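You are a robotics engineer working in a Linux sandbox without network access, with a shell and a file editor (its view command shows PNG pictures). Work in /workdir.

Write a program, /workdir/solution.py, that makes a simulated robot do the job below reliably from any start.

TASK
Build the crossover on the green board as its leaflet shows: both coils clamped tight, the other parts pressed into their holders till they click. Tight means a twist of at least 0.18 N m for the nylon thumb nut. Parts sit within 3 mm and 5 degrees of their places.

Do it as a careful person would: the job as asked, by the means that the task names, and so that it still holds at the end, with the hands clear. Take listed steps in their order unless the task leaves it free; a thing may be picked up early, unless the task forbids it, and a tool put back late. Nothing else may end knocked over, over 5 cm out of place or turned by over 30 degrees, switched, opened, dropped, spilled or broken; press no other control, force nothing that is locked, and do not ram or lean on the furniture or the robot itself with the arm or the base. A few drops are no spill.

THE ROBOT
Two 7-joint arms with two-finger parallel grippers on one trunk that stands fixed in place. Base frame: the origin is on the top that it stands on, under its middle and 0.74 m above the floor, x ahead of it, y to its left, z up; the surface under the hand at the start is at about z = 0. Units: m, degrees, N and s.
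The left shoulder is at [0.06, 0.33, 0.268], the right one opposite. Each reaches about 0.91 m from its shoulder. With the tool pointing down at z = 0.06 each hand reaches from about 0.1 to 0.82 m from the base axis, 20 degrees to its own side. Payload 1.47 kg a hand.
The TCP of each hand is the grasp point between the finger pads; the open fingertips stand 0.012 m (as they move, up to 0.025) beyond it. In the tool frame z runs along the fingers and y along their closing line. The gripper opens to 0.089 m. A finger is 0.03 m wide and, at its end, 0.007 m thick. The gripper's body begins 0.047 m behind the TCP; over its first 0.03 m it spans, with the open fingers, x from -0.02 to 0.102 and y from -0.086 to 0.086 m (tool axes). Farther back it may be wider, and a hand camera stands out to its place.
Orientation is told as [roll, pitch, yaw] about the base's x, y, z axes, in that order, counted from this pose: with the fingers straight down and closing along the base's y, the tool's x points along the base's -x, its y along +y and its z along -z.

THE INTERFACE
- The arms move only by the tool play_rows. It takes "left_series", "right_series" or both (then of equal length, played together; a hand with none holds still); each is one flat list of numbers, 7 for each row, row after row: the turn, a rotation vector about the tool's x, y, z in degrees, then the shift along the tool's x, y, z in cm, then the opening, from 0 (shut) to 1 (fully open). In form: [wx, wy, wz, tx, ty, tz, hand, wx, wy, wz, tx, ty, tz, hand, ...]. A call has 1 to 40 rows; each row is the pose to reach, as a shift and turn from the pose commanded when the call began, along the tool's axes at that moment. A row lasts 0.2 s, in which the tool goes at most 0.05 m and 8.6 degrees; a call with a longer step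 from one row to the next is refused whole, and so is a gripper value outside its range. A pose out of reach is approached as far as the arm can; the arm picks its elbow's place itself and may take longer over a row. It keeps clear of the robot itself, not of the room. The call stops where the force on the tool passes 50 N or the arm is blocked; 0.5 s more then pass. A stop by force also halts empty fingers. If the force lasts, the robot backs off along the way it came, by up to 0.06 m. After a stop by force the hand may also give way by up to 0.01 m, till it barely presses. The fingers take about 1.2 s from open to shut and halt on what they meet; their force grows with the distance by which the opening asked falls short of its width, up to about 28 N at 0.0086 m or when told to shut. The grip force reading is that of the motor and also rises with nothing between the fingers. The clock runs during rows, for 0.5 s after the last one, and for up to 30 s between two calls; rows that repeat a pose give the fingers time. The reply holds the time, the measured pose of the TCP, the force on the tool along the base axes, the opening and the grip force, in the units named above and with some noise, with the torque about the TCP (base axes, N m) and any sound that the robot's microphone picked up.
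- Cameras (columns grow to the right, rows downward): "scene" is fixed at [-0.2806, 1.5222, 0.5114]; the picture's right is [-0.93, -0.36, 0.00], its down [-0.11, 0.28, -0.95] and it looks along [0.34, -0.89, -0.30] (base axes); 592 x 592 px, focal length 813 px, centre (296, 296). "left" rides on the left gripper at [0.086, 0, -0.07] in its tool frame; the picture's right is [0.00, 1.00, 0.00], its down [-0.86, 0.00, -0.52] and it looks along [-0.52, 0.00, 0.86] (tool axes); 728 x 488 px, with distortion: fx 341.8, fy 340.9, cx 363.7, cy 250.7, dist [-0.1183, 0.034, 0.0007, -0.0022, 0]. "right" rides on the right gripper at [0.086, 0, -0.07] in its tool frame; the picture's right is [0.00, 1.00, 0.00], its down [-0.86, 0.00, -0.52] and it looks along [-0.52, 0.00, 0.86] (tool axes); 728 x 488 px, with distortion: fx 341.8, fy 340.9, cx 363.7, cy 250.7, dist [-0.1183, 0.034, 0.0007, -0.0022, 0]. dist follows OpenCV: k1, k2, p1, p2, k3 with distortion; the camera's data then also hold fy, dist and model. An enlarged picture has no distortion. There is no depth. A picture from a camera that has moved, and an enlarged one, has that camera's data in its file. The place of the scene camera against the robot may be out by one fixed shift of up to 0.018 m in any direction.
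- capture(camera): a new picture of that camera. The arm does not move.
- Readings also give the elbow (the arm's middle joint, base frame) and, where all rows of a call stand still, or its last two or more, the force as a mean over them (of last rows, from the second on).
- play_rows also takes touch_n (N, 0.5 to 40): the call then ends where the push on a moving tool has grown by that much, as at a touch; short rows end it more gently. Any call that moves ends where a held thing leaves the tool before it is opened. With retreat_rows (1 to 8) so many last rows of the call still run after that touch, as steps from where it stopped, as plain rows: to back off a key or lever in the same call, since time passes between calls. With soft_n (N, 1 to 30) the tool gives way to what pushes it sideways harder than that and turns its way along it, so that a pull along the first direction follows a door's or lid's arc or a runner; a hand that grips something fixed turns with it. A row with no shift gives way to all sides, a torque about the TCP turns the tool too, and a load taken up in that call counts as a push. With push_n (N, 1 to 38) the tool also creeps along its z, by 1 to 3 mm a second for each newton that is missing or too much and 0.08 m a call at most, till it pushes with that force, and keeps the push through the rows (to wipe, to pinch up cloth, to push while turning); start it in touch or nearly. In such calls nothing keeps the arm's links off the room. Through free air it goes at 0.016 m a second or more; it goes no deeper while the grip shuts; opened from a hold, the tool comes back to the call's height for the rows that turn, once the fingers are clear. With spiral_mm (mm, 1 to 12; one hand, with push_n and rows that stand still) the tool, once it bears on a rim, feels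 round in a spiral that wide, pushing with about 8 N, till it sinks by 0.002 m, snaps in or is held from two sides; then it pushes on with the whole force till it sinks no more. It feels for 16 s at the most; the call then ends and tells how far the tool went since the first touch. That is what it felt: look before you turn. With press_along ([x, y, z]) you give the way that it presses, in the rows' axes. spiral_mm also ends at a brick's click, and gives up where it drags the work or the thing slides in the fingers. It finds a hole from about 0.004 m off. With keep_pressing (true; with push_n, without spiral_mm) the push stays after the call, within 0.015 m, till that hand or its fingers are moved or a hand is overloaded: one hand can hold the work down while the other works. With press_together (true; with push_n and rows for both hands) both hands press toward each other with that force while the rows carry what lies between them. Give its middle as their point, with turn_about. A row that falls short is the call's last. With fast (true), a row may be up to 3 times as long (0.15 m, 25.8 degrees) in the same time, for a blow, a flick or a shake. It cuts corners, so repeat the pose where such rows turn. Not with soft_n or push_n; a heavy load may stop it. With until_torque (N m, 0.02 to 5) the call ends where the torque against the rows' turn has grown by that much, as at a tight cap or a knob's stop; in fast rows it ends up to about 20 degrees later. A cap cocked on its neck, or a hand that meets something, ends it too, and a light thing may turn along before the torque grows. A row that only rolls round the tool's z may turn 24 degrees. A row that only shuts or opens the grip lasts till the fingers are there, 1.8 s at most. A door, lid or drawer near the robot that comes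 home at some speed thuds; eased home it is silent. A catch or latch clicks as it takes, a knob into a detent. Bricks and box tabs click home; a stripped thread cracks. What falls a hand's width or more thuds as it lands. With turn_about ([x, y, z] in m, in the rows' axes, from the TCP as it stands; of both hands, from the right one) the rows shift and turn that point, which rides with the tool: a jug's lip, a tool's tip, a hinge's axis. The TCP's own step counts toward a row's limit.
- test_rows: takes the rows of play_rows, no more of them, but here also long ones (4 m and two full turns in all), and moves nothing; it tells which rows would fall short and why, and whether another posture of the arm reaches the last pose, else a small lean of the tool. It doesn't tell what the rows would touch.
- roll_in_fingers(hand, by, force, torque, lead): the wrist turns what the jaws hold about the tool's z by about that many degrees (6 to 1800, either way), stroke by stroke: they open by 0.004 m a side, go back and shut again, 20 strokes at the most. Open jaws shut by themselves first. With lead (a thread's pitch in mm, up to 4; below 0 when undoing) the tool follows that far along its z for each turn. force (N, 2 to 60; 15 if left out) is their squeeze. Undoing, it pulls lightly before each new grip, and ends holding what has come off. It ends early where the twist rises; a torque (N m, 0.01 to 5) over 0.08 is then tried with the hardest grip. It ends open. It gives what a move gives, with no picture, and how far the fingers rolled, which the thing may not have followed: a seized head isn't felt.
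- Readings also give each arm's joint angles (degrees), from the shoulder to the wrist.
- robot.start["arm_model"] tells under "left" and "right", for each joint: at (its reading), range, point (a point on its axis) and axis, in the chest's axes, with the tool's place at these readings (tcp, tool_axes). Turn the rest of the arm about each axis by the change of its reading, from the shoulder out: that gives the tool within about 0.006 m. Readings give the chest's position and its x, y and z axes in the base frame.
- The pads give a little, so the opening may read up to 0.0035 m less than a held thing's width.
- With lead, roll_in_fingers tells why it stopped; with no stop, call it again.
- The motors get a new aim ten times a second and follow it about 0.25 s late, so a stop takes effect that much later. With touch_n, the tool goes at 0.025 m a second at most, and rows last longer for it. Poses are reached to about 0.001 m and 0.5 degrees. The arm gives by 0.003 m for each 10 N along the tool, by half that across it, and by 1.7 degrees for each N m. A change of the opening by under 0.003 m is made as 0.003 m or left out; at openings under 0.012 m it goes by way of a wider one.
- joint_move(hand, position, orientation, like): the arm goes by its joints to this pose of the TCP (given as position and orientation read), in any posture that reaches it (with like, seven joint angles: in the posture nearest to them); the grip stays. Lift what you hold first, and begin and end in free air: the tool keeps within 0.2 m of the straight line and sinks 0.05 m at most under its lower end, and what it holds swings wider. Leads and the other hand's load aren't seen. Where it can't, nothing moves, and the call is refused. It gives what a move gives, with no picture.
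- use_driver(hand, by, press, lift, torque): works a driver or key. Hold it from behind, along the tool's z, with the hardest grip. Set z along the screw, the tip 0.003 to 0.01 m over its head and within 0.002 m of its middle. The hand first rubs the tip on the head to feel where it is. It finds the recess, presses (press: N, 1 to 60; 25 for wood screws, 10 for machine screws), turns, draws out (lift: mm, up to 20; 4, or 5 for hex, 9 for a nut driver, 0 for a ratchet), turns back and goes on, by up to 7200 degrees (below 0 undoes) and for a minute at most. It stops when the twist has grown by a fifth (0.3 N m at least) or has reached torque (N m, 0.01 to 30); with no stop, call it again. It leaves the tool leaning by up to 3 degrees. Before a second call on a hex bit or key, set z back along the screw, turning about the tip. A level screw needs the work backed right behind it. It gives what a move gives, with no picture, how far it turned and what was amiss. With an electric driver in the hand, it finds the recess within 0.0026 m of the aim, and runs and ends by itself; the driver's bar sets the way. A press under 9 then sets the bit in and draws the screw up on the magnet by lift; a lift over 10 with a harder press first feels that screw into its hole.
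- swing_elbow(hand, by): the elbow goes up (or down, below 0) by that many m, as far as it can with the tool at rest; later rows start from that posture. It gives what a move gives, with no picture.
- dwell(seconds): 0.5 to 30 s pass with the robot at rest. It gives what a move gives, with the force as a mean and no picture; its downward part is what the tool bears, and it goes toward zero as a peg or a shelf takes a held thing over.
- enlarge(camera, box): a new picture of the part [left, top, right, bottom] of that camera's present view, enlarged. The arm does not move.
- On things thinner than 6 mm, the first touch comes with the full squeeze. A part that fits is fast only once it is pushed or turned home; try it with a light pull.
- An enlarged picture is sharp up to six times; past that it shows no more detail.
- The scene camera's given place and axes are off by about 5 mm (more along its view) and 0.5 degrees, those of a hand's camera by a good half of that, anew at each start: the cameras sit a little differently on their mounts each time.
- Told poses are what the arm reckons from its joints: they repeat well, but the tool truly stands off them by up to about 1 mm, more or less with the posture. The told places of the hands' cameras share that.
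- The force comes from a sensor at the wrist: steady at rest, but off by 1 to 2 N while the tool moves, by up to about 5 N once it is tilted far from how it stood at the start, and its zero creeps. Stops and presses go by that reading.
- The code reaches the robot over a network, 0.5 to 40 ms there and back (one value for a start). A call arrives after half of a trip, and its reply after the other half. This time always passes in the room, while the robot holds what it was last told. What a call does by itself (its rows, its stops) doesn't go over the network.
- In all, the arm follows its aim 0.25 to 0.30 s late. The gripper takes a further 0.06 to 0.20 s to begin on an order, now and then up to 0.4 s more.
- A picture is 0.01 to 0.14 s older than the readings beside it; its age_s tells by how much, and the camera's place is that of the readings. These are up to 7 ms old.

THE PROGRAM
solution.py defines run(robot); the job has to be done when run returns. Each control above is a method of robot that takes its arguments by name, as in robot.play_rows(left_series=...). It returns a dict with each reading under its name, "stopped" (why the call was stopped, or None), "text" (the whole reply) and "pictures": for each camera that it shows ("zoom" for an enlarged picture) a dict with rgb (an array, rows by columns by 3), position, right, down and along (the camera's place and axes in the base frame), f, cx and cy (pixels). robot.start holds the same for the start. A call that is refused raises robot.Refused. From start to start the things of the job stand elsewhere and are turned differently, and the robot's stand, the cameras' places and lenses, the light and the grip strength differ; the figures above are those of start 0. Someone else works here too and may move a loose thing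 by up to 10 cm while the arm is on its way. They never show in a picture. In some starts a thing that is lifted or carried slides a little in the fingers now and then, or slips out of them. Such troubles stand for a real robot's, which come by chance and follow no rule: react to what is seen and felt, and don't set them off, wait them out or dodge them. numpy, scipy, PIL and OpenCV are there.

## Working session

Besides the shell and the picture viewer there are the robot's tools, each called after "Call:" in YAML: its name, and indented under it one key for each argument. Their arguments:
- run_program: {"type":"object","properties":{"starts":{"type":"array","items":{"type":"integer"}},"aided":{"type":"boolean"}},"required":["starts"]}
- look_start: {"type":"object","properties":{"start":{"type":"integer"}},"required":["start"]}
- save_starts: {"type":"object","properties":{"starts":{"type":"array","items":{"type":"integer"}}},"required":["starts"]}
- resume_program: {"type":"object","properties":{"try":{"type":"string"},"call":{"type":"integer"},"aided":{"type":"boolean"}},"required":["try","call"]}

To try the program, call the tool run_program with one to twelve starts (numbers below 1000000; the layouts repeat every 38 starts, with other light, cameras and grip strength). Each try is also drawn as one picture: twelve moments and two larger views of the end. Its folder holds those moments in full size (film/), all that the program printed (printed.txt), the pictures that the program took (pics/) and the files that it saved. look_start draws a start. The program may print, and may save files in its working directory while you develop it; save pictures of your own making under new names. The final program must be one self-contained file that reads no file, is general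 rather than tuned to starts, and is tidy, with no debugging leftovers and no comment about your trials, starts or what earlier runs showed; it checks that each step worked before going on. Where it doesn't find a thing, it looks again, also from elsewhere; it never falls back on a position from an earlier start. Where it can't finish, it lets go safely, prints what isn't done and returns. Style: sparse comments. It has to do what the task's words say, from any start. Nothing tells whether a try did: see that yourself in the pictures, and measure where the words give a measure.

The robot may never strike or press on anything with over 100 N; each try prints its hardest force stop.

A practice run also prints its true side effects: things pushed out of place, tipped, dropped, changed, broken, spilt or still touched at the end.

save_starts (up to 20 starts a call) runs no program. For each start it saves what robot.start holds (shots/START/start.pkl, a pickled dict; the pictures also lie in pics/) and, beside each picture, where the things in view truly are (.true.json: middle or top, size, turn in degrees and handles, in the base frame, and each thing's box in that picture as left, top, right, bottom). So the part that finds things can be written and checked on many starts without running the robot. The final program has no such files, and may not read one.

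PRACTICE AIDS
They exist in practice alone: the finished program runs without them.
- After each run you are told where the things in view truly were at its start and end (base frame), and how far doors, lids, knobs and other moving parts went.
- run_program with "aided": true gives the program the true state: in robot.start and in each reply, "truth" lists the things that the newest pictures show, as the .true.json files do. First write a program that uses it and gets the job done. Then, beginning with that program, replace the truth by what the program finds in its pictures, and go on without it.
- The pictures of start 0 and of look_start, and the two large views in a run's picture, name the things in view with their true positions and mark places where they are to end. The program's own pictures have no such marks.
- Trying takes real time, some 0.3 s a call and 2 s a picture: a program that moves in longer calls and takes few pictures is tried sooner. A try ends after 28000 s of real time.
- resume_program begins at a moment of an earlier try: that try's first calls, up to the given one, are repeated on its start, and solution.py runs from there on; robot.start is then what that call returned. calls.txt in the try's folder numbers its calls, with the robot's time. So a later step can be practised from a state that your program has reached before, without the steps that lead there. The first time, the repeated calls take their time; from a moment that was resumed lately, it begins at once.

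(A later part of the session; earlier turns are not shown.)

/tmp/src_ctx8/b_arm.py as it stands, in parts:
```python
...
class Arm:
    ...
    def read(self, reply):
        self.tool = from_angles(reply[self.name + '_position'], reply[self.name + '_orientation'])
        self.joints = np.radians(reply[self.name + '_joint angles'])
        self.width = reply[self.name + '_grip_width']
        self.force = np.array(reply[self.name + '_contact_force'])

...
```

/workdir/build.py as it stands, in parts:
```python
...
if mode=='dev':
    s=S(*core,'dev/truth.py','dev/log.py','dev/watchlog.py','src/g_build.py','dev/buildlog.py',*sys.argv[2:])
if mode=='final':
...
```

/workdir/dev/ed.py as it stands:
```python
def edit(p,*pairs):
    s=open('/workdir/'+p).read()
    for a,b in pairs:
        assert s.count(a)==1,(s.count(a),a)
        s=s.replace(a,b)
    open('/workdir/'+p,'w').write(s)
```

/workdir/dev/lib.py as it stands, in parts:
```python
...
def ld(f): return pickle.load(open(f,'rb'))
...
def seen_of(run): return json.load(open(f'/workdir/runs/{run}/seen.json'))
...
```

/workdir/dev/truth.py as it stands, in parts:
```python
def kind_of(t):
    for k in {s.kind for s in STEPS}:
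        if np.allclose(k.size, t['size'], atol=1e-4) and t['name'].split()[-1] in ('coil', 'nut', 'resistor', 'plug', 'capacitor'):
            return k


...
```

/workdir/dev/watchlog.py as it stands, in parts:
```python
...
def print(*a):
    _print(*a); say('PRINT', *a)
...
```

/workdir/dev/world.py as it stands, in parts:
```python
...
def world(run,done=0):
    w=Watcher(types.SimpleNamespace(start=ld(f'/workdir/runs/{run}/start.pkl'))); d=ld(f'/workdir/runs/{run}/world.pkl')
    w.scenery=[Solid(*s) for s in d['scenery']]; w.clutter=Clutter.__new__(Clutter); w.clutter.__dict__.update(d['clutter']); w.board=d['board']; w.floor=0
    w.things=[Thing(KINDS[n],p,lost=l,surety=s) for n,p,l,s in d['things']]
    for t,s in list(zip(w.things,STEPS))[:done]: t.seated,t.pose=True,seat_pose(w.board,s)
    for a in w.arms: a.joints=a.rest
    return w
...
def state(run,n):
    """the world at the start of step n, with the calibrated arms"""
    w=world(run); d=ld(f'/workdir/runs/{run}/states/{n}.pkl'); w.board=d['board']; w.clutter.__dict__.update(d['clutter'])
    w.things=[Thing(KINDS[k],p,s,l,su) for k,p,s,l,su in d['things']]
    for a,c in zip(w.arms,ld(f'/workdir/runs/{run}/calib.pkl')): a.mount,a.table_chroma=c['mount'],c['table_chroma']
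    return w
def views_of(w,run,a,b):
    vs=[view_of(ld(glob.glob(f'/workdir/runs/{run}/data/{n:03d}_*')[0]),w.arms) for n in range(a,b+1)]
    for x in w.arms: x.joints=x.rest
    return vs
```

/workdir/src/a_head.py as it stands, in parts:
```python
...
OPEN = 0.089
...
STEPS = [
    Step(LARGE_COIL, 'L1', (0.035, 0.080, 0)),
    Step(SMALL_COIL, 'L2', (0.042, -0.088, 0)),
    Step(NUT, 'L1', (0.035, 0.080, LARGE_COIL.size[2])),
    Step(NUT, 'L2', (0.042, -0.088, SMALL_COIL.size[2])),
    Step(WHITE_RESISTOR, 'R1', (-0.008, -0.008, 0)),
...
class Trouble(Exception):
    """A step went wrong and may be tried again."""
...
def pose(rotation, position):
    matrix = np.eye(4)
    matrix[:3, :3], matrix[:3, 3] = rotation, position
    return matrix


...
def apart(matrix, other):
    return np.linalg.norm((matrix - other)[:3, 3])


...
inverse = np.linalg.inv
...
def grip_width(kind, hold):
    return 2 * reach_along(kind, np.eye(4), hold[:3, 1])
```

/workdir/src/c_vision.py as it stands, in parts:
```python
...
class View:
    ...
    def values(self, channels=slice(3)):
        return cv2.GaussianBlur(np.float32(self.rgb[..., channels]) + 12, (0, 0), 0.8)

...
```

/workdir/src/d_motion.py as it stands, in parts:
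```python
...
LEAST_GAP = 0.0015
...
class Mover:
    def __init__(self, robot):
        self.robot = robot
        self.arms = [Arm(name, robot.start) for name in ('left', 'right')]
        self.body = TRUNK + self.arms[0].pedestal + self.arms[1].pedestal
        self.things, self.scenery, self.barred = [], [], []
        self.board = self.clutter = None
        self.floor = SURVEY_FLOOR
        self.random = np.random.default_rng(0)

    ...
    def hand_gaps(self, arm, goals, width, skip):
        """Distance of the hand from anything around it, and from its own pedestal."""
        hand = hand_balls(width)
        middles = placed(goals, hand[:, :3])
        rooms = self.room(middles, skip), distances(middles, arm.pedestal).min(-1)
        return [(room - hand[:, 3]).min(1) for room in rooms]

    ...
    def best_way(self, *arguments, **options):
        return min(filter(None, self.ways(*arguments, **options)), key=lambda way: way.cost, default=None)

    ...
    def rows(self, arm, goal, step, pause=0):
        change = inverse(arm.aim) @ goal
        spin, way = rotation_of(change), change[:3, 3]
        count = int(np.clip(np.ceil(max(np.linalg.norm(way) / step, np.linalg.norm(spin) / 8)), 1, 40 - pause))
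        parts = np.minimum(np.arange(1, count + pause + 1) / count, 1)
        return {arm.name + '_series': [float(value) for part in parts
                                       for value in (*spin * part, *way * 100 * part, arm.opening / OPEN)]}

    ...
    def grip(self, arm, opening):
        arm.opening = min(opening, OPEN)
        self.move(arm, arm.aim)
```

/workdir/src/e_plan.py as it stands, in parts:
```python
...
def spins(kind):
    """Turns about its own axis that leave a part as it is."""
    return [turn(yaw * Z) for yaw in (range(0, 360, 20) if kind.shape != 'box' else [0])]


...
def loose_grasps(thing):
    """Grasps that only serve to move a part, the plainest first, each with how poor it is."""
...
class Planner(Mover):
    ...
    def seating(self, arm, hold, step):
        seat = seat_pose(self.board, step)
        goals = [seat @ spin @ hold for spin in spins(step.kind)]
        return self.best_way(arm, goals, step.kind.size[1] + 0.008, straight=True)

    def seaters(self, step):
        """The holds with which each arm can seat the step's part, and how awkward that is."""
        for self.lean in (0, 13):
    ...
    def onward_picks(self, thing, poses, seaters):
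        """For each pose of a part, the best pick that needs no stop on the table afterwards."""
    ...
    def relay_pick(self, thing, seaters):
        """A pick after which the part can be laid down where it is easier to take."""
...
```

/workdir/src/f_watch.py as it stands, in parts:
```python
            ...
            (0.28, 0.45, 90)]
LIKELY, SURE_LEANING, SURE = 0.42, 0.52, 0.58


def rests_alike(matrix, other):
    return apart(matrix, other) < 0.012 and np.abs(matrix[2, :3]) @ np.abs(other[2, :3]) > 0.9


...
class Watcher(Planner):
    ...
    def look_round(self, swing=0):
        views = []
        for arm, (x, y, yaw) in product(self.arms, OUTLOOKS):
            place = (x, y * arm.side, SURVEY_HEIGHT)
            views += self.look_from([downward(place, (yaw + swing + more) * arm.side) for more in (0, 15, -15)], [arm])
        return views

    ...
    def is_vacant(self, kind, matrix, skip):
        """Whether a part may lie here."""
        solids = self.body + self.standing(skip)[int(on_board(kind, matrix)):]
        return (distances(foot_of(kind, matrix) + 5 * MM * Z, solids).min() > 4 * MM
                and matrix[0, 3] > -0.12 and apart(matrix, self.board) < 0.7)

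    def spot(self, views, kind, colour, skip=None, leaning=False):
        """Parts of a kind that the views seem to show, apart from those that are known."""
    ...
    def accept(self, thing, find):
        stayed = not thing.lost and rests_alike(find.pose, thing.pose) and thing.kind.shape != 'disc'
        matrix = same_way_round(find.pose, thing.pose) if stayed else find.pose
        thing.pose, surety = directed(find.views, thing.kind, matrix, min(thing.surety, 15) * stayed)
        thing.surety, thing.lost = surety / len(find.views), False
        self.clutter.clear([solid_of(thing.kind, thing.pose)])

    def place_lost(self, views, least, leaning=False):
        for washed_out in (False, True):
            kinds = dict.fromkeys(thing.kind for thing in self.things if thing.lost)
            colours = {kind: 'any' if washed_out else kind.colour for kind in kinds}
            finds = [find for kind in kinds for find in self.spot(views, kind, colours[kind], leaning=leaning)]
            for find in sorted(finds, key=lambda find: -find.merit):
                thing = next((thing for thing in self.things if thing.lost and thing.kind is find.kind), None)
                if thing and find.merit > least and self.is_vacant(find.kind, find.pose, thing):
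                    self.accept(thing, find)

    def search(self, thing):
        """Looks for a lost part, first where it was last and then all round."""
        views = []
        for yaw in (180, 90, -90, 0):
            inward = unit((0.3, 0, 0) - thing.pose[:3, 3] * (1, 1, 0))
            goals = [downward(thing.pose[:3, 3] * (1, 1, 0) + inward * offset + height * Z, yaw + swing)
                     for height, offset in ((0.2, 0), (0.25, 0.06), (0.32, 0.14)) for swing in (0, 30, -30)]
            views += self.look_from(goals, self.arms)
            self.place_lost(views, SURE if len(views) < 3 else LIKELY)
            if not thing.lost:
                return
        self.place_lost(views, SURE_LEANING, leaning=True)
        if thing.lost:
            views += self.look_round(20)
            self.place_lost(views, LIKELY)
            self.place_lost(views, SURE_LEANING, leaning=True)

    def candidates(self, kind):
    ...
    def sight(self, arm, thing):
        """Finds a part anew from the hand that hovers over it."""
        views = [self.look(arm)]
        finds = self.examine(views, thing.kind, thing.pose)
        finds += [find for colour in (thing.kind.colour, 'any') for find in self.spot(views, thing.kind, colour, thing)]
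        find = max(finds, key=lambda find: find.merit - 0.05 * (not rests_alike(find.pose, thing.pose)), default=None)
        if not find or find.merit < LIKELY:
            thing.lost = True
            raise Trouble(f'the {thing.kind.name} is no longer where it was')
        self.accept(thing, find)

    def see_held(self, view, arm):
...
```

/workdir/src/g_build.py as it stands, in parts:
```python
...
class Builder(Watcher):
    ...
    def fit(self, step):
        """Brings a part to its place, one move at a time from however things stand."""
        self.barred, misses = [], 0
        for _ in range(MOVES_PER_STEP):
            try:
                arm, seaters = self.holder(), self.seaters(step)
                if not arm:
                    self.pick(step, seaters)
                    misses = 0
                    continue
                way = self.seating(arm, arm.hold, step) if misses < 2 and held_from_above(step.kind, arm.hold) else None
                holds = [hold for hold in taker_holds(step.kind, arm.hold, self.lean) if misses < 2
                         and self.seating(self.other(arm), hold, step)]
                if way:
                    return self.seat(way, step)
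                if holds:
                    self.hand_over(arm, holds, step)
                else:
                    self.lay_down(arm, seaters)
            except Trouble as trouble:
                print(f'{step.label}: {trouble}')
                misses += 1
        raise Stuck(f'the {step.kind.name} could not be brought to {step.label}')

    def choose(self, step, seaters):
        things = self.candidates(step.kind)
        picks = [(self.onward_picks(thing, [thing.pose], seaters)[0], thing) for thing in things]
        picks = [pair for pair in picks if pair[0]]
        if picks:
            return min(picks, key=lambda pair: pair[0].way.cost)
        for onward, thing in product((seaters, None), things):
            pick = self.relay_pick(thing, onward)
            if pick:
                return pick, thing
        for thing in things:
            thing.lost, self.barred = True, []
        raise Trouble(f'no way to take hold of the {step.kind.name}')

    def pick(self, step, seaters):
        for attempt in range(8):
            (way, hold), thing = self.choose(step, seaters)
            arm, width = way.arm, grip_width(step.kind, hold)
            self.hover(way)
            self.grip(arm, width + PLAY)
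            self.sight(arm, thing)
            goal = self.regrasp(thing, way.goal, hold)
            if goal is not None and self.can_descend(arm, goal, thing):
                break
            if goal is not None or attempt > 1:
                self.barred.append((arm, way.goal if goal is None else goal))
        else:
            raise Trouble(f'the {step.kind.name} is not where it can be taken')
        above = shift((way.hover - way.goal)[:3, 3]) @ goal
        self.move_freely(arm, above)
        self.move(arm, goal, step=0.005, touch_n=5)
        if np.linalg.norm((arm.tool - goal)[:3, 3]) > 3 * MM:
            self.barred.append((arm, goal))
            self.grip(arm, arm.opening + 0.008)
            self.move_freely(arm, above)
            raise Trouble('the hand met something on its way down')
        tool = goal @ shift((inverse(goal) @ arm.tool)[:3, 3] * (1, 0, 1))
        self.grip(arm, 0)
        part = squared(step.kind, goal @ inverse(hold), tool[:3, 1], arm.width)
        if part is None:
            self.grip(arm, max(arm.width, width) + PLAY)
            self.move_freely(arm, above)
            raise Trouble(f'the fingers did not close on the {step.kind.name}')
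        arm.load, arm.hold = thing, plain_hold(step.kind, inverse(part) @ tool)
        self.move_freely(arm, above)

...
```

```bash
cd /workdir; python3 dev/drops.py 037
```

```text
137 L1 large coil       pic 21+18   28 -115  48 tilt  33 NOTFOUND | tr 0 GAVEUP
137 L2 small coil       pic 40+4  -37  -60  35 tilt  12 err 0.6 m0.55 | tr 3 GAVEUP
137 L1 thumb nut        pic 54+3 -172 -292   8 tilt   0 err 390.9 m0.43 | tr 0 
137 R1 white resistor   pic 62+4  -26  -33  32 tilt 121 err 0.5 m0.79 | tr 3 
137 R2 green resistor   pic 104+1  113 -165   9 tilt   0 err 1.4 m0.80 | tr 0 
137 IN plug             pic 108+4   10   37  34 tilt  90 err 0.3 m0.77 | tr 0 
137 OUT plug            pic 117+4   70   53  32 tilt   0 err 1.3 m0.81 | tr 0 
137 C3 red capacitor    pic 124+2  179   30  11 tilt  90 err 8.0 m0.61 | tr 1 
137 C1 blue capacitor   pic 137+4   -8   42  36 tilt  90 err 1.0 m0.73 | tr 0 
137 C2 black capacitor  pic 148+4   24  -63  32 tilt  90 err 0.8 m0.57 | tr 0 
190 L1 large coil       pic 21+18   -3  -37  41 tilt   0 NOTFOUND | tr 0 GAVEUP
190 L2 small coil       pic 40+4   -5  119  34 tilt 170 err 0.7 m0.59 | tr 0 
190 L1 thumb nut        pic 47+4   50   44  29 tilt   0 err 1.0 m0.76 | tr 0 
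190 L2 thumb nut        pic 54+4  -36  -77  30 tilt   3 err 0.6 m0.64 | tr 0 
190 R2 green resistor   pic 61+18 unseen NOTFOUND | tr 0 GAVEUP
190 IN plug             pic 80+1 -146 -159   7 tilt  90 err 0.9 m0.86 | tr 0 
190 OUT plug            pic 86+2 -113   75  13 tilt  90 err 0.1 m0.72 | tr 23 GAVEUP
190 C3 red capacitor    pic 145+4  -60  -99  38 tilt  90 err 0.7 m0.75 | tr 0 
190 C4 yellow capacitor pic 154+1  170    1   8 tilt  90 err 0.2 m0.99 | tr 0 
190 C1 blue capacitor   pic 162+4   -1   47  37 tilt  93 err 0.6 m0.75 | tr 0 
190 C2 black capacitor  pic 176+4   -0   45  32 tilt  90 err 0.5 m0.54 | tr 2 
193 L1 large coil       pic 21+3 -153 -204  14 tilt 180 err 0.9 m0.59 | tr 0 
193 L2 small coil       pic 27+2  154   48  10 tilt 180 err 1.0 m0.72 | tr 0 
193 L1 thumb nut        pic 32+1  -59 -174   8 tilt 180 err 0.4 m0.66 | tr 1 
193 L2 thumb nut        pic 40+18   35   80  57 tilt   0 NOTFOUND | tr 0 GAVEUP
193 R1 white resistor   pic 59+4   71   30  28 tilt  90 err 1.4 m0.78 | tr 0 
193 R2 green resistor   pic 70+4  -28  -35  30 tilt   0 err 0.5 m0.80 | tr 0 
193 IN plug             pic 79+2   67  206  11 tilt   0 err 0.7 m0.81 | tr 0 
193 OUT plug            pic 84+1   77  246   7 tilt  90 err 0.7 m0.64 | tr 0 
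193 C3 red capacitor    pic 92+4   35  -18  45 tilt   0 err 1.3 m0.77 | tr 0 
193 C4 yellow capacitor pic 99+4    7 -120  32 tilt 105 err 0.9 m0.87 | tr 0 
193 C1 blue capacitor   pic 110+1   54  361  15 tilt  90 err 0.8 m0.78 | tr 0 
193 C2 black capacitor  pic 116+4  -58 -133  29 tilt 114 err 1.3 m0.67 | tr 0 
195 L1 large coil       pic 21+18 -115   65  27 tilt  30 NOTFOUND | tr 0 GAVEUP
195 L2 small coil       pic 40+18  -24  -73  37 tilt   0 NOTFOUND | tr 0 GAVEUP
195 L1 thumb nut        pic 59+1   27  266   8 tilt 180 err 1.3 m0.70 | tr 0 
195 L2 thumb nut        pic 67+3  -11   44  32 tilt  24 err 384.1 m0.53 | tr 2 
195 R1 white resistor   pic 95+3   62  -13  34 tilt 100 err 259.5 m0.80 | tr 2 
195 R2 green resistor   pic 114+3  -66  -56  32 tilt  71 err 345.2 m0.49 | tr 1 
195 IN plug             pic 127+4   -4  138  28 tilt  89 err 0.9 m0.74 | tr 0 
195 C3 red capacitor    pic 136+18   34   77  76 tilt  90 NOTFOUND | tr 0 GAVEUP
195 C1 blue capacitor   pic 155+18  -30  -67  62 tilt  90 NOTFOUND | tr 0 GAVEUP
195 C2 black capacitor  pic 174+4   67 -106  32 tilt  90 err 0.5 m0.55 | tr 5 
197 L1 large coil       pic 21+4   67 -117  35 tilt   0 err 0.7 m0.58 | tr 0 
197 L2 small coil       pic 28+4   13  -17  35 tilt  11 err 0.4 m0.52 | tr 0 
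197 L1 thumb nut        pic 37+4  -23   57  35 tilt 180 err 0.4 m0.57 | tr 0 
197 L2 thumb nut        pic 44+18  -25   62  32 tilt  33 NOTFOUND | tr 0 GAVEUP
197 R1 white resistor   pic 63+1  124  -97  10 tilt   0 err 0.7 m0.97 | tr 0 
197 R2 green resistor   pic 67+1  120   29   9 tilt 180 err 1.0 m0.90 | tr 23 GAVEUP
197 IN plug             pic 91+2  151  210   7 tilt  90 err 0.4 m0.86 | tr 0 
197 OUT plug            pic 98+1  142 -199  11 tilt   0 err 0.8 m0.89 | tr 0 
197 C3 red capacitor    pic 102+18  -19   80  45 tilt  85 err 0.6 m0.81 | tr 10 GAVEUP
197 C4 yellow capacitor pic 145+18   36  -80  55 tilt  54 NOTFOUND | tr 0 GAVEUP
197 C1 blue capacitor   pic 164+18 -364 -1185  15 tilt  90 NOTFOUND | tr 0 GAVEUP
197 C2 black capacitor  pic 183+3  194  122  11 tilt  90 err 617.8 m0.44 | tr 23 GAVEUP
203 L1 large coil       pic 21+3  -42  173  29 tilt  90 err 0.7 m0.52 | tr 0 
203 L2 small coil       pic 29+18  -49   44  35 tilt  10 NOTFOUND | tr 0 GAVEUP
203 L1 thumb nut        pic 48+4  -11  125  29 tilt 180 err 0.3 m0.70 | tr 1 
203 L2 thumb nut        pic 57+18  181  -46   8 tilt   0 err 0.6 m0.68 | tr 23 GAVEUP
203 R1 white resistor   pic 121+4  -16  100  34 tilt  90 err 0.8 m0.82 | tr 0 
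203 R2 green resistor   pic 132+3 -108  138  18 tilt 155 err 320.1 m0.71 | tr 23 GAVEUP
203 IN plug             pic 178+4   19  -60  28 tilt  90 err 0.6 m0.82 | tr 0 
203 OUT plug            pic 189+3 -128   93  11 tilt   0 err 271.7 m0.50 | tr 1 GAVEUP
203 C4 yellow capacitor pic 212+3    2   43  32 tilt  96 err 402.1 m0.44 | tr 1 
203 C1 blue capacitor   pic 228+4  -46  -57  38 tilt  95 err 0.4 m0.71 | tr 0 
203 C2 black capacitor  pic 239+3   88   34  32 tilt  91 err 519.2 m0.51 | tr 1 
206 L2 small coil       pic 25+18   67   35  36 tilt  14 NOTFOUND | tr 0 GAVEUP
206 L1 thumb nut        pic 44+3  -40  -55  29 tilt 180 err 524.1 m0.56 | tr 0 
206 L2 thumb nut        pic 72+3  -42  -60  34 tilt  90 err 523.7 m0.49 | tr 2 GAVEUP
206 R1 white resistor   pic 98+1   15  -11  35 tilt  86 err 448.9 m0.60 | tr 23 GAVEUP
206 R2 green resistor   pic 123+3   24   45  45 tilt 108 err 632.3 m0.44 | tr 1 GAVEUP
206 IN plug             pic 145+2   80  218   7 tilt  90 err 0.2 m0.87 | tr 0 
206 OUT plug            pic 152+4   60  -23  34 tilt  90 err 1.6 m0.58 | tr 1 
206 C3 red capacitor    pic 164+4  -12  -47  38 tilt  90 err 0.5 m0.81 | tr 0 
206 C4 yellow capacitor pic 173+18   -2  -25  41 tilt  76 NOTFOUND | tr 0 GAVEUP
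206 C2 black capacitor  pic 192+18    5   37  34 tilt  82 NOTFOUND | tr 0 GAVEUP
209 L1 large coil       pic 21+4  -66  100  41 tilt   0 err 0.7 m0.58 | tr 0 
209 L2 small coil       pic 28+4  -74  159  17 tilt  21 err 1.3 m0.72 | tr 23 GAVEUP
209 L1 thumb nut        pic 121+4   -4   43  29 tilt   0 err 1.0 m0.65 | tr 0 
209 R1 white resistor   pic 137+3  -14 -117  31 tilt 110 err 234.7 m0.48 | tr 1 
209 R2 green resistor   pic 166+4   19  -37  30 tilt   0 err 0.6 m0.65 | tr 0 
209 IN plug             pic 175+1  144   43   7 tilt  90 err 0.2 m0.75 | tr 0 
209 OUT plug            pic 183+4  -30  -85  32 tilt  77 err 0.5 m0.74 | tr 0 
209 C3 red capacitor    pic 194+1 -151   64  21 tilt  90 err 0.3 m0.92 | tr 0 
209 C4 yellow capacitor pic 200+4   19  -75  32 tilt  76 err 0.8 m0.63 | tr 10 GAVEUP
209 C1 blue capacitor   pic 229+18   37   80  27 tilt  90 NOTFOUND | tr 0 GAVEUP
209 C2 black capacitor  pic 249+1  162 -115  11 tilt  90 err 1.6 m0.73 | tr 11 GAVEUP
```

```bash
cd /workdir; cp -r src /tmp/src_ctx9; cat dev/lib.py; cat > /tmp/s1.py <<'E'
# all finds in the first search after each forced drop
exec(open('/workdir/dev/world.py').read())
import re
def cases(pat):
    for path in sorted(glob.glob(f'/workdir/runs/{pat}_*')):
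        run=path.split('/')[-1]; text=open(path+'/log.txt').read()
        for n,seg in enumerate(text.split('STEP ')[1:]):
            if 'DROPPED' not in seg: continue
            before,after=seg.split('DROPPED')[:2]; first=re.search(r'(NOT)?FOUND.*',after)
            if not first: continue
            pics=[int(p) for p in re.findall(r'pic (\d+) search',after[:first.start()])]
            sight=int(re.findall(r'pic (\d+) sight',before)[-1])
            yield run,n,pics,sight
def setup(run,n,pics,sight):
    w=state(run,n); d=ld(glob.glob(f'/workdir/runs/{run}/data/{sight:03d}_*')[0]); kind=STEPS[n].kind
    thing=min((t for t in w.things if t.kind is kind and not t.seated),key=lambda t:apart(t.pose,d['guess']))
    vs=views_of(w,run,pics[0],pics[-1]); thing.lost=True; thing.pose=vs[0].d['guess']
    true={tuple(x['centre']):x for v in vs for x in v.d['truth'] or [] if kind_of(x) is kind}
    true=[x for x in true.values() if not any(o is not thing and o.kind is kind and np.linalg.norm(o.pose[:3,3]-x['centre'])<.012 for o in w.things)]
    return w,thing,vs,true
if __name__=='__main__':
    out=[]
    for i,(run,n,pics,sight) in enumerate(cases(sys.argv[1])):
        if i%2!=int(sys.argv[2]) or len(pics)<3: continue
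        w,thing,vs,true=setup(run,n,pics,sight); t0=time.process_time(); rows=[]
        for lean in (False,True):
            for col in (thing.kind.colour,'any'):
                for f in w.spot(vs[:4],thing.kind,col,leaning=lean):
                    e=min([np.linalg.norm(f.pose[:3,3]-x['centre']) for x in true],default=1)
                    rows.append((lean,col,f.merit,e,apart(f.pose,thing.pose),f.pose,len(f.views)))
        out.append((run,n,pics,rows)); pickle.dump(out,open(f'/tmp/finds{sys.argv[2]}.pkl','wb'))
        def best(sel): return max([(round(r[2],2),round(r[4],2),r[1][:3]) for r in rows if sel(r)],default=None)
        print(run[-3:],n,thing.kind.name,len(pics),'cpu %.0f'%(time.process_time()-t0),'| flat T',best(lambda r:not r[0] and r[3]<.005),'F',best(lambda r:not r[0] and r[3]>=.005 and r[5][0,3]>-.085),'| lean T',best(lambda r:r[0] and r[3]<.005),'F',best(lambda r:r[0] and r[3]>=.005 and r[5][0,3]>-.085),flush=True)
E
(python3 /tmp/s1.py 037 0 > /tmp/s1_0.txt 2>&1 &); (python3 /tmp/s1.py 037 1 > /tmp/s1_1.txt 2>&1 &) ; sleep 240; cat /tmp/s1_0.txt /tmp/s1_1.txt
```

```text
# offline access to the program's sources
import os;os.environ['OMP_NUM_THREADS']='1';os.environ['OPENBLAS_NUM_THREADS']='1'
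import sys,pickle,time,json,types,glob
sys.path.insert(0,'/workdir')
for _f in ('src/a_head.py','src/b_arm.py','src/c_vision.py','src/d_motion.py','src/e_plan.py','src/f_watch.py','dev/truth.py'):
    if os.path.exists('/workdir/'+_f): exec(compile(open('/workdir/'+_f).read(),'/workdir/'+_f,'exec'))
from vl import show
np.set_printoptions(precision=3,suppress=True,linewidth=170)
def ld(f): return pickle.load(open(f,'rb'))
def proj(p,T,P):
    q=placed(inverse(T),P); x=q[...,0]/q[...,2]; y=q[...,1]/q[...,2]
    if 'dist' in p:
        k1,k2,p1,p2,k3=p['dist']; r=x*x+y*y; s=1+r*(k1+r*(k2+r*k3))
        x,y=x*s+2*p1*x*y+p2*(r+2*x*x),y*s+p1*(r+2*y*y)+2*p2*x*y
    return np.stack([p['f']*x+p['cx'],p.get('fy',p['f'])*y+p['cy']],-1),q[...,2]
def wire(S):
    h=S.half
    if S.round:
        a=np.linspace(0,2*np.pi,25);L=[np.c_[h[0]*np.cos(a),h[0]*np.sin(a),a*0+z] for z in(-h[2],h[2])]
        L+=[np.linspace((h[0]*c,h[0]*s,-h[2]),(h[0]*c,h[0]*s,h[2]),12) for c,s in((1,0),(0,1),(-1,0),(0,-1))]
    else:
        L=[]
        for ax in range(3):
            for s,t in product((1,-1),(1,-1)):
                a=np.roll([1,s,t],ax)*h;b=np.roll([-1,s,t],ax)*h;L.append(np.linspace(a,b,10))
    return [placed(S.pose,l) for l in L]
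def draw(im,p,T,lines,col=(255,0,0)):
    for l in lines:
        uv,z=proj(p,T,l);ok=(z>.03)&(abs(uv-364).max(1)<700)
        for a,b,o in zip(uv,uv[1:],ok&np.roll(ok,-1)):
            if o: cv2.line(im,tuple((a*16).astype(int)),tuple((b*16).astype(int)),col,1,cv2.LINE_AA,4)
def ortho(p,T,c,half,z,res):
    xs=c[0]+np.arange(half[0],-half[0],-res); ys=c[1]+np.arange(half[1],-half[1],-res)
    A,B=np.meshgrid(xs,ys,indexing='ij'); uv,d=proj(p,T,np.stack([A,B,A*0+z],-1)); uv[d<.02]=-9
    return cv2.remap(p['rgb'],*uv.astype(np.float32).transpose(2,0,1),cv2.INTER_LINEAR)
INDEX=ld('/workdir/dev/index.pkl')
STARTS=sorted({i[0].split('/')[3] for i in INDEX},key=lambda s:int(s.split('start')[1]))
def files(run,*tags,arm=None,kind=None): return [i[0] for i in INDEX if f'/{run}/' in i[0] and i[1] in tags and arm in(None,i[3]) and kind in(None,i[2])]
def arms_of(run):
    st=ld(f'/workdir/runs/{run}/start.pkl'); A=[Arm(n,st) for n in('left','right')]
    f=f'/workdir/runs/{run}/calib.pkl'
    if os.path.exists(f):
        for a,c in zip(A,ld(f)): a.__dict__.update(c)
    return A
def view_of(d,A):
    for a,q,w,t in zip(A,d['joints'],d['widths'],d['tools']): a.joints,a.width,a.tool=q,w,t
    v=View(d['pic'],A[d['arm']=='right'],A); v.d=d; return v
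def seen_of(run): return json.load(open(f'/workdir/runs/{run}/seen.json'))
def true_board(run): return shift((*[t for t in seen_of(run) if t['name']=='crossover board'][0]['centre'][:2],BOARD_TOP))
def rgb(v): return v.rgb.copy()
def paint(im,v,edges,col=(255,0,0),k=1):
    for a,b in (v.project(edges)*k+(k-1)/2).clip(-3000,3000): cv2.line(im,tuple((a*16).astype(int)),tuple((b*16).astype(int)),col,1,cv2.LINE_AA,4)
    return im
KINDS={s.kind.name:s.kind for s in STEPS}
137 0 large coil 18 cpu 2 | flat T None F (np.float64(0.27), np.float64(0.31), 'coi') | lean T (np.float64(0.23), np.float64(0.06), 'any') F (np.float64(0.36), np.float64(0.32), 'any')
137 2 thumb nut 3 cpu 2 | flat T None F (np.float64(0.53), np.float64(0.53), 'any') | lean T (np.float64(0.72), np.float64(0.06), 'whi') F (np.float64(0.53), np.float64(0.52), 'any')
137 7 plug 4 cpu 3 | flat T None F (np.float64(0.04), np.float64(0.48), 'any') | lean T (np.float64(0.81), np.float64(0.08), 'ora') F (np.float64(0.52), np.float64(0.07), 'ora')
137 10 blue capacitor 4 cpu 2 | flat T None F None | lean T (np.float64(0.73), np.float64(0.08), 'blu') F (np.float64(0.29), np.float64(0.08), 'any')
190 0 large coil 18 cpu 2 | flat T None F None | lean T (np.float64(0.5), np.float64(0.07), 'any') F None
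190 2 thumb nut 4 cpu 3 | flat T None F None | lean T (np.float64(0.77), np.float64(0.09), 'any') F (np.float64(0.38), np.float64(0.09), 'any')
190 5 green resistor 18 cpu 4 | flat T None F (np.float64(0.18), np.float64(0.36), 'any') | lean T None F (np.float64(0.34), np.float64(0.12), 'gre')
190 11 black capacitor 4 cpu 3 | flat T None F (np.float64(0.33), np.float64(0.48), 'bla') | lean T (np.float64(0.54), np.float64(0.09), 'bla') F (np.float64(0.4), np.float64(0.49), 'bla')
193 3 thumb nut 18 cpu 2 | flat T None F (np.float64(0.12), np.float64(0.54), 'any') | lean T None F (np.float64(0.32), np.float64(0.54), 'any')
193 5 green resistor 4 cpu 2 | flat T None F (np.float64(0.18), np.float64(0.46), 'any') | lean T (np.float64(0.8), np.float64(0.07), 'gre') F (np.float64(0.5), np.float64(0.1), 'gre')
193 9 yellow capacitor 4 cpu 2 | flat T None F (np.float64(0.09), np.float64(0.28), 'any') | lean T (np.float64(0.87), np.float64(0.1), 'yel') F (np.float64(0.57), np.float64(0.1), 'yel')
193 11 black capacitor 4 cpu 2 | flat T None F (np.float64(0.26), np.float64(0.29), 'bla') | lean T (np.float64(0.67), np.float64(0.07), 'bla') F (np.float64(0.39), np.float64(0.13), 'any')
195 1 small coil 18 cpu 3 | flat T None F (np.float64(0.34), np.float64(0.45), 'coi') | lean T (np.float64(0.44), np.float64(0.07), 'any') F (np.float64(0.43), np.float64(0.45), 'any')
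195 3 thumb nut 3 cpu 2 | flat T None F (np.float64(0.07), np.float64(0.26), 'any') | lean T (np.float64(0.66), np.float64(0.08), 'whi') F (np.float64(0.34), np.float64(0.08), 'whi')
195 5 green resistor 3 cpu 2 | flat T None F (np.float64(0.19), np.float64(0.5), 'any') | lean T (np.float64(0.72), np.float64(0.07), 'gre') F (np.float64(0.43), np.float64(0.09), 'gre')
195 8 red capacitor 18 cpu 2 | flat T None F (np.float64(0.09), np.float64(0.31), 'any') | lean T None F (np.float64(0.24), np.float64(0.07), 'red')
195 11 black capacitor 4 cpu 2 | flat T None F (np.float64(0.29), np.float64(0.49), 'any') | lean T (np.float64(0.55), np.float64(0.08), 'bla') F (np.float64(0.37), np.float64(0.17), 'bla')
197 1 small coil 4 cpu 2 | flat T None F (np.float64(0.3), np.float64(0.26), 'any') | lean T (np.float64(0.52), np.float64(0.07), 'coi') F (np.float64(0.39), np.float64(0.26), 'any')
197 3 thumb nut 18 cpu 4 | flat T None F (np.float64(0.12), np.float64(0.53), 'any') | lean T (np.float64(0.38), np.float64(0.07), 'any') F (np.float64(0.32), np.float64(0.12), 'whi')
197 9 yellow capacitor 18 cpu 3 | flat T None F (np.float64(0.34), np.float64(0.52), 'any') | lean T None F (np.float64(0.33), np.float64(0.11), 'any')
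197 11 black capacitor 3 cpu 1 | flat T None F (np.float64(0.44), np.float64(0.53), 'bla') | lean T None F (np.float64(0.49), np.float64(0.53), 'bla')
203 1 small coil 18 cpu 2 | flat T None F (np.float64(0.32), np.float64(0.56), 'coi') | lean T (np.float64(0.52), np.float64(0.06), 'any') F (np.float64(0.41), np.float64(0.56), 'any')
203 3 thumb nut 18 cpu 2 | flat T None F (np.float64(0.05), np.float64(0.23), 'any') | lean T None F (np.float64(0.33), np.float64(0.21), 'any')
203 5 green resistor 3 cpu 3 | flat T None F (np.float64(0.71), np.float64(0.29), 'any') | lean T (np.float64(0.8), np.float64(0.08), 'gre') F (np.float64(0.67), np.float64(0.29), 'any')
203 7 plug 3 cpu 1 | flat T None F None | lean T None F (np.float64(0.34), np.float64(0.08), 'any')
203 10 blue capacitor 4 cpu 2 | flat T None F (np.float64(0.26), np.float64(0.47), 'any') | lean T (np.float64(0.71), np.float64(0.07), 'blu') F (np.float64(0.26), np.float64(0.38), 'any')
206 1 small coil 18 cpu 3 | flat T None F (np.float64(0.32), np.float64(0.27), 'any') | lean T (np.float64(0.52), np.float64(0.08), 'coi') F (np.float64(0.36), np.float64(0.52), 'coi')
206 3 thumb nut 3 cpu 3 | flat T None F (np.float64(0.49), np.float64(0.51), 'any') | lean T (np.float64(0.49), np.float64(0.08), 'whi') F (np.float64(0.55), np.float64(0.51), 'any')
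206 5 green resistor 3 cpu 2 | flat T None F (np.float64(0.44), np.float64(0.65), 'any') | lean T None F (np.float64(0.51), np.float64(0.64), 'any')
206 7 plug 4 cpu 2 | flat T None F (np.float64(0.13), np.float64(0.12), 'any') | lean T (np.float64(0.58), np.float64(0.06), 'ora') F (np.float64(0.46), np.float64(0.06), 'any')
206 9 yellow capacitor 18 cpu 3 | flat T None F (np.float64(0.27), np.float64(0.45), 'any') | lean T None F (np.float64(0.5), np.float64(0.07), 'yel')
209 0 large coil 4 cpu 2 | flat T None F None | lean T (np.float64(0.58), np.float64(0.07), 'coi') F (np.float64(0.13), np.float64(0.06), 'coi')
209 2 thumb nut 4 cpu 6 | flat T None F (np.float64(0.28), np.float64(0.37), 'any') | lean T (np.float64(0.65), np.float64(0.07), 'whi') F (np.float64(0.42), np.float64(0.09), 'whi')
209 5 green resistor 4 cpu 4 | flat T None F (np.float64(0.33), np.float64(0.46), 'any') | lean T (np.float64(0.65), np.float64(0.07), 'gre') F (np.float64(0.72), np.float64(0.24), 'any')
209 7 plug 4 cpu 2 | flat T None F (np.float64(0.26), np.float64(0.42), 'any') | lean T (np.float64(0.74), np.float64(0.07), 'ora') F (np.float64(0.26), np.float64(0.05), 'any')
209 9 yellow capacitor 4 cpu 2 | flat T None F None | lean T (np.float64(0.63), np.float64(0.09), 'yel') F (np.float64(0.5), np.float64(0.09), 'yel')
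137 1 small coil 4 cpu 3 | flat T None F (np.float64(0.32), np.float64(0.45), 'coi') | lean T (np.float64(0.55), np.float64(0.06), 'coi') F (np.float64(0.43), np.float64(0.45), 'coi')
137 4 white resistor 4 cpu 3 | flat T None F (np.float64(0.26), np.float64(0.47), 'any') | lean T (np.float64(0.79), np.float64(0.08), 'whi') F (np.float64(0.32), np.float64(0.07), 'any')
137 6 plug 4 cpu 3 | flat T None F (np.float64(0.17), np.float64(0.49), 'any') | lean T (np.float64(0.77), np.float64(0.07), 'ora') F (np.float64(0.4), np.float64(0.1), 'any')
137 11 black capacitor 4 cpu 2 | flat T None F (np.float64(0.24), np.float64(0.35), 'bla') | lean T (np.float64(0.57), np.float64(0.08), 'bla') F (np.float64(0.26), np.float64(0.07), 'bla')
190 1 small coil 4 cpu 3 | flat T None F (np.float64(0.35), np.float64(0.57), 'coi') | lean T (np.float64(0.59), np.float64(0.08), 'coi') F (np.float64(0.47), np.float64(0.58), 'coi')
190 3 thumb nut 4 cpu 3 | flat T None F None | lean T (np.float64(0.64), np.float64(0.07), 'whi') F (np.float64(0.33), np.float64(0.06), 'any')
190 8 red capacitor 4 cpu 2 | flat T None F (np.float64(0.21), np.float64(0.45), 'any') | lean T (np.float64(0.75), np.float64(0.08), 'red') F (np.float64(0.48), np.float64(0.09), 'any')
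190 10 blue capacitor 4 cpu 1 | flat T None F (np.float64(0.15), np.float64(0.54), 'any') | lean T (np.float64(0.75), np.float64(0.07), 'blu') F (np.float64(0.21), np.float64(0.53), 'any')
193 0 large coil 3 cpu 1 | flat T (np.float64(0.59), np.float64(0.16), 'coi') F (np.float64(0.15), np.float64(0.14), 'coi') | lean T (np.float64(0.59), np.float64(0.16), 'coi') F (np.float64(0.2), np.float64(0.15), 'coi')
193 4 white resistor 4 cpu 3 | flat T None F (np.float64(0.25), np.float64(0.51), 'any') | lean T (np.float64(0.78), np.float64(0.06), 'whi') F (np.float64(0.25), np.float64(0.52), 'any')
193 8 red capacitor 4 cpu 2 | flat T None F (np.float64(0.16), np.float64(0.46), 'any') | lean T (np.float64(0.77), np.float64(0.09), 'red') F (np.float64(0.57), np.float64(0.09), 'red')
195 0 large coil 18 cpu 2 | flat T (np.float64(0.16), np.float64(0.09), 'coi') F (np.float64(0.26), np.float64(0.1), 'coi') | lean T (np.float64(0.19), np.float64(0.09), 'any') F (np.float64(0.31), np.float64(0.1), 'coi')
195 4 white resistor 3 cpu 1 | flat T None F (np.float64(0.8), np.float64(0.27), 'any') | lean T None F (np.float64(0.78), np.float64(0.27), 'any')
195 6 plug 4 cpu 3 | flat T None F (np.float64(0.27), np.float64(0.33), 'any') | lean T (np.float64(0.74), np.float64(0.12), 'ora') F (np.float64(0.37), np.float64(0.1), 'any')
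195 10 blue capacitor 18 cpu 2 | flat T None F (np.float64(0.2), np.float64(0.45), 'any') | lean T None F (np.float64(0.23), np.float64(0.45), 'any')
197 0 large coil 4 cpu 2 | flat T None F (np.float64(0.3), np.float64(0.3), 'coi') | lean T (np.float64(0.58), np.float64(0.07), 'coi') F (np.float64(0.39), np.float64(0.31), 'coi')
197 2 thumb nut 4 cpu 3 | flat T None F (np.float64(0.17), np.float64(0.5), 'any') | lean T (np.float64(0.58), np.float64(0.08), 'any') F (np.float64(0.35), np.float64(0.1), 'whi')
197 8 red capacitor 18 cpu 2 | flat T None F (np.float64(0.13), np.float64(0.51), 'any') | lean T None F (np.float64(0.48), np.float64(0.06), 'any')
197 10 blue capacitor 18 cpu 1 | flat T None F (np.float64(0.1), np.float64(0.29), 'any') | lean T None F (np.float64(0.13), np.float64(0.3), 'any')
203 0 large coil 3 cpu 1 | flat T (np.float64(0.52), np.float64(0.1), 'coi') F None | lean T (np.float64(0.53), np.float64(0.1), 'coi') F None
203 2 thumb nut 4 cpu 2 | flat T None F (np.float64(0.18), np.float64(0.58), 'whi') | lean T (np.float64(0.7), np.float64(0.09), 'whi') F (np.float64(0.16), np.float64(0.58), 'whi')
203 4 white resistor 4 cpu 2 | flat T None F (np.float64(0.2), np.float64(0.52), 'any') | lean T (np.float64(0.82), np.float64(0.09), 'whi') F (np.float64(0.35), np.float64(0.15), 'whi')
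203 6 plug 4 cpu 3 | flat T None F (np.float64(0.13), np.float64(0.39), 'any') | lean T (np.float64(0.82), np.float64(0.07), 'ora') F (np.float64(0.27), np.float64(0.54), 'any')
203 9 yellow capacitor 3 cpu 2 | flat T None F (np.float64(0.21), np.float64(0.27), 'any') | lean T (np.float64(0.9), np.float64(0.09), 'yel') F (np.float64(0.64), np.float64(0.1), 'yel')
203 11 black capacitor 3 cpu 2 | flat T None F (np.float64(0.51), np.float64(0.52), 'bla') | lean T (np.float64(0.5), np.float64(0.07), 'bla') F (np.float64(0.57), np.float64(0.52), 'bla')
206 2 thumb nut 3 cpu 3 | flat T None F (np.float64(0.56), np.float64(0.51), 'any') | lean T (np.float64(0.58), np.float64(0.08), 'whi') F (np.float64(0.56), np.float64(0.51), 'any')
206 8 red capacitor 4 cpu 2 | flat T None F (np.float64(0.21), np.float64(0.45), 'any') | lean T (np.float64(0.81), np.float64(0.07), 'red') F (np.float64(0.57), np.float64(0.07), 'red')
206 11 black capacitor 18 cpu 2 | flat T None F (np.float64(0.25), np.float64(0.56), 'bla') | lean T None F (np.float64(0.28), np.float64(0.57), 'any')
209 1 small coil 4 cpu 2 | flat T None F (np.float64(0.29), np.float64(0.1), 'coi') | lean T (np.float64(0.72), np.float64(0.09), 'coi') F (np.float64(0.24), np.float64(0.26), 'any')
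209 4 white resistor 3 cpu 2 | flat T None F (np.float64(0.48), np.float64(0.26), 'any') | lean T (np.float64(0.89), np.float64(0.08), 'whi') F (np.float64(0.61), np.float64(0.26), 'any')
209 10 blue capacitor 18 cpu 2 | flat T None F (np.float64(0.29), np.float64(0.48), 'any') | lean T None F (np.float64(0.36), np.float64(0.11), 'any')
```

```bash
cd /workdir; cat > /tmp/e9.py <<'E'
from dev.ed import edit
edit('src/f_watch.py',
("LIKELY, SURE_LEANING, SURE = 0.42, 0.52, 0.58\n","LIKELY, SURE = 0.42, 0.58\nNEARBY = 0.2\nTABLE_EDGE = -0.085\n"),
("and matrix[0, 3] > -0.12 and","and matrix[0, 3] > TABLE_EDGE and"),
("""    def place_lost(self, views, least, leaning=False):
""","""    def doubt(self, thing):
        \"\"\"Gives a part up for lost; from now on it takes more to believe in it where it seemed to be.\"\"\"
        thing.lost = True
        self.phantoms.append(thing.pose)

    def place_lost(self, views, least, reach=np.inf, leaning=False):
"""),
("""                if thing and find.merit > least and self.is_vacant(find.kind, find.pose, thing):
                    self.accept(thing, find)
""","""                needed = least + 0.1 * sum(rests_alike(find.pose, phantom) for phantom in self.phantoms)
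                if (thing and find.merit > needed and np.hypot(*(find.pose - thing.pose)[:2, 3]) < reach
                        and self.is_vacant(find.kind, find.pose, thing)):
                    self.accept(thing, find)
"""),
("""            self.place_lost(views, SURE if len(views) < 3 else LIKELY)
            if not thing.lost:
                return
        self.place_lost(views, SURE_LEANING, leaning=True)
        if thing.lost:
            views += self.look_round(20)
            self.place_lost(views, LIKELY)
            self.place_lost(views, SURE_LEANING, leaning=True)
""","""            self.place_lost(views, SURE, NEARBY)
            if not thing.lost:
                return
        for least in (SURE, LIKELY):
            self.place_lost(views, least, NEARBY, leaning=True)
        if thing.lost:
            views += self.look_round(20)
            for least, leaning in ((SURE, False), (SURE, True), (LIKELY, False)):
                self.place_lost(views, least, leaning=leaning)
"""),
("""        if not find or find.merit < LIKELY:
            thing.lost = True
            raise Trouble(f'the {thing.kind.name} is no longer where it was')
        self.accept(thing, find)
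""","""        if find and find.merit > LIKELY:
            self.accept(thing, find)
        else:
            self.doubt(thing)
"""))
edit('src/d_motion.py',
("self.things, self.scenery, self.barred = [], [], []","self.things, self.scenery, self.barred, self.phantoms = [], [], [], []"))
edit('src/g_build.py',
("self.barred, misses = [], 0","self.barred, self.phantoms, misses = [], [], 0"),
("""        for thing in things:
            thing.lost, self.barred = True, []
""","""        self.barred = []
        for thing in things:
            self.doubt(thing)
"""),
("""            self.sight(arm, thing)
""","""            self.sight(arm, thing)
            if thing.lost:
                self.barred.append((arm, way.goal))
                raise Trouble(f'the {step.kind.name} is no longer where it was')
"""),
("""        if part is None:
            self.grip(""","""        if part is None:
            self.doubt(thing)
            self.grip("""))
E
PYTHONPATH=. python3 /tmp/e9.py; cat > /tmp/s2.py <<'E'
exec(open('/tmp/s1.py').read().split("if __name__")[0])
want={('190',7),('197',5),('209',1),('203',5),('203',3),('209',11),('209',9),('197',8),('197',11)}
for run,n,pics,sight in cases('037'):
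    if (run[-3:],n) not in want: continue
    w,thing,vs,true=setup(run,n,pics,sight)
    for least in (SURE,LIKELY): w.place_lost(vs[:4],least,NEARBY,True)
    if thing.lost: print(run,n,'lost'); continue
    step=STEPS[n]; se=w.seaters(step); t0=time.process_time()
    G=loose_grasps(thing); c=np.zeros(4,int)
    for poor,g in G:
        width=grip_width(thing.kind,inverse(thing.pose)@g)
        for i,pl in enumerate((.014,.010,.007,.004)): c[i]+=width+pl<OPEN and w.hand_gaps(w.arms[0],g[None],width+pl,thing)[0][0]>LEAST_GAP
    p=w.onward_picks(thing,[thing.pose],se)[0] or w.relay_pick(thing,se) or w.relay_pick(thing,None)
    print(run,n,thing.kind.name,(thing.pose-w.board)[:3,3]*1000,thing.pose[:3,3]*1000,thing.pose[2,:3],len(G),c,'pick' if p else 'NONE','%.0fs'%(time.process_time()-t0),flush=True)
E
python3 /tmp/s2.py
```

```text
037_start190 7 plug [-114.358   75.722   -8.281] [136.059 295.19   12.719] [ 1.     0.018 -0.021] 900 [0 0 0 0] NONE 8s
037_start197 5 green resistor [120.247  28.34   -9.495] [ 419.951 -151.769   11.505] [-0.024  0.025  0.999] 900 [ 0  0  9 20] NONE 9sTraceback (most recent call last):
  File "/tmp/s2.py", line 8, in <module>
    step=STEPS[n]; se=w.seaters(step); t0=time.process_time()
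                      ~~~~~~~~~^^^^^^
  File "/workdir/src/e_plan.py", line 165, in seaters
    raise Stuck(f'neither hand reaches {step.label}')
Stuck: neither hand reaches C3
```

```bash
cd /workdir; python3 - <<'E'
import re
s=open('/tmp/s2.py').read()
s=s.replace("step=STEPS[n]; se=w.seaters(step); t0=time.process_time()","step=STEPS[n]; t0=time.process_time()\n    try: se=w.seaters(step)\n    except Stuck as e: print(run,n,e,thing.pose[:3,3]-w.board[:3,3]); continue")
s=s.replace("print(run,n,thing.kind.name,","print(run,n,thing.kind.name,[(t['centre'],t['yaw'],t['tilt']) for t in true],np.degrees(np.arctan2(thing.pose[1,:3],thing.pose[0,:3])).round(),")
open('/tmp/s2.py','w').write(s)
E
python3 /tmp/s2.py; python3 - <<'E'
exec(open('/workdir/dev/lib.py').read())
for t in seen_of('037_start190'): print(t['name'],t['centre'],t['size'],t['yaw'])
E
```

```text
037_start190 7 plug [([0.136, 0.295, 0.013], -72.0, 90)] [-126.  104. -166.] [-114.358   75.722   -8.281] [136.059 295.19   12.719] [ 1.     0.018 -0.021] 900 [0 0 0 0] NONE 7s
037_start197 5 green resistor [([0.42, -0.151, 0.009], -106.0, 180)] [ 75. 165.  27.] [120.247  28.34   -9.495] [ 419.951 -151.769   11.505] [-0.024  0.025  0.999] 900 [ 0  0  9 20] NONE 9s
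037_start197 8 neither hand reaches C3 [-0.019  0.076  0.021]
037_start197 11 lost
037_start203 3 lost
037_start203 5 green resistor [([0.192, 0.007, 0.018], -173.0, 155)] [-173.   96.   -1.] [-106.837  136.049   -2.689] [192.61    6.433  18.311] [-0.422 -0.058 -0.905] 900 [2 6 6 7] pick 7s
037_start209 1 small coil [([0.226, 0.229, 0.017], 39.0, 21)] [ 58. 152.  91.] [-73.796 159.523  -2.84 ] [226.167 229.313  18.16 ] [-0.306 -0.186  0.934] 1764 [0 0 0 0] NONE 17s
037_start209 9 neither hand reaches C4 [ 0.019 -0.075  0.011]
037_start209 11 black capacitor [([0.462, -0.045, 0.011], 70.0, 90)] [ 71. 157. -19.] [ 161.56  -116.326  -13.52 ] [461.292 -46.302   7.48 ] [-0.008  0.993  0.115] 900 [129 152 168 191] NONE 16s
large coil [0.378, 0.571, 0.014] [0.058, 0.058, 0.028] -75.0
small coil [0.304, 0.025, 0.01] [0.044, 0.044, 0.02] 157.0
nylon thumb nut [0.383, 0.209, 0.008] [0.026, 0.026, 0.016] -150.0
nylon thumb nut [0.093, 0.57, 0.008] [0.026, 0.026, 0.016] 161.0
ceramic resistor [0.194, 0.613, 0.007] [0.06, 0.014, 0.019] -113.0
ceramic resistor [0.242, -0.095, 0.006] [0.046, 0.012, 0.018] -6.0
terminal plug [0.447, -0.103, 0.007] [0.026, 0.014, 0.022] 143.0
terminal plug [0.321, 0.453, 0.007] [0.026, 0.014, 0.022] -58.0
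film capacitor [-0.039, 0.103, 0.011] [0.042, 0.022, 0.032] 139.0
film capacitor [0.4, 0.119, 0.008] [0.032, 0.016, 0.026] 94.0
round capacitor [0.027, 0.163, 0.015] [0.03, 0.03, 0.046] 19.0
round capacitor [0.246, 0.421, 0.011] [0.022, 0.022, 0.036] 140.0
crossover board [0.25, 0.22, 0.035] [0.25, 0.16, 0.046] -90.0
crossover leaflet [0.536, 0.193, 0.133] [0.42, 0.193, 0.265] -88.0
small speaker cabinet [0.23, -0.51, 0.05] [0.32, 0.14, 0.1] -90.0
small baffle [0.4, -0.51, 0.028] [0.304, 0.124, 0.012] -90.0
window brace [0.241, -0.235, 0.047] [0.103, 0.009, 0.076] -90.0
window brace [0.189, -0.235, 0.047] [0.103, 0.009, 0.076] -90.0
felt pad [0.335, -0.19, 0.01] [0.054, 0.054, 0.02] 90.0
felt pad [0.33, -0.285, 0.01] [0.054, 0.054, 0.02] 90.0
brace rack [0.215, -0.235, 0.014] [0.13, 0.1, 0.027] -90.0
felt pad [0.415, -0.245, 0.01] [0.054, 0.054, 0.02] 90.0
speaker leaflet [0.584, -0.51, 0.133] [0.42, 0.193, 0.265] -90.0
brass thumb screw [0.348, -0.75, 0.024] [0.022, 0.022, 0.032] 90.0
port tube [0.39, -0.775, 0.03] [0.034, 0.034, 0.051] 90.0
cone driver [0.185, -0.745, 0.023] [0.06, 0.06, 0.045] 90.0
dome tweeter [0.27, -0.79, 0.014] [0.046, 0.046, 0.027] 90.0
baffle rest [0.4, -0.51, 0.011] [0.096, 0.11, 0.022] -90.0
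```

```bash
cd /workdir; cat > /tmp/e9.py <<'E'
from dev.ed import edit
edit('src/e_plan.py',
("""        goals = [seat @ spin @ hold for spin in spins(step.kind)]
        return self.best_way(arm, goals, step.kind.size[1] + 0.008, straight=True)
""","""        goals = [seat @ spin @ hold for spin in spins(step.kind)]
        loose = [thing for thing in self.things if thing.kind is step.kind and not thing.seated]
        part = arm.load or min(loose, key=lambda thing: apart(thing.pose, seat))
        return self.best_way(arm, goals, step.kind.size[1] + 0.008, skip=part, straight=True)
"""))
E
PYTHONPATH=. python3 /tmp/e9.py; python3 /tmp/s2.py 2>&1 | grep -E "197 8|209 9|Error"
```

```text
037_start197 8 red capacitor [([0.281, -0.1, 0.045], 77.0, 85)] [ -29. -100.  171.] [-19.202  75.816  20.874] [ 280.608 -104.217   41.874] [-0.998  0.019 -0.053] 1800 [32 19 12 11] pick 16s
037_start209 9 yellow capacitor [([0.319, -0.005, 0.032], 124.0, 76)] [ -56.   37. -146.] [ 18.618 -74.511  11.274] [318.351  -4.487  32.274] [0.012 0.969 0.245] 1800 [328 255 237 229] pick 8s
```

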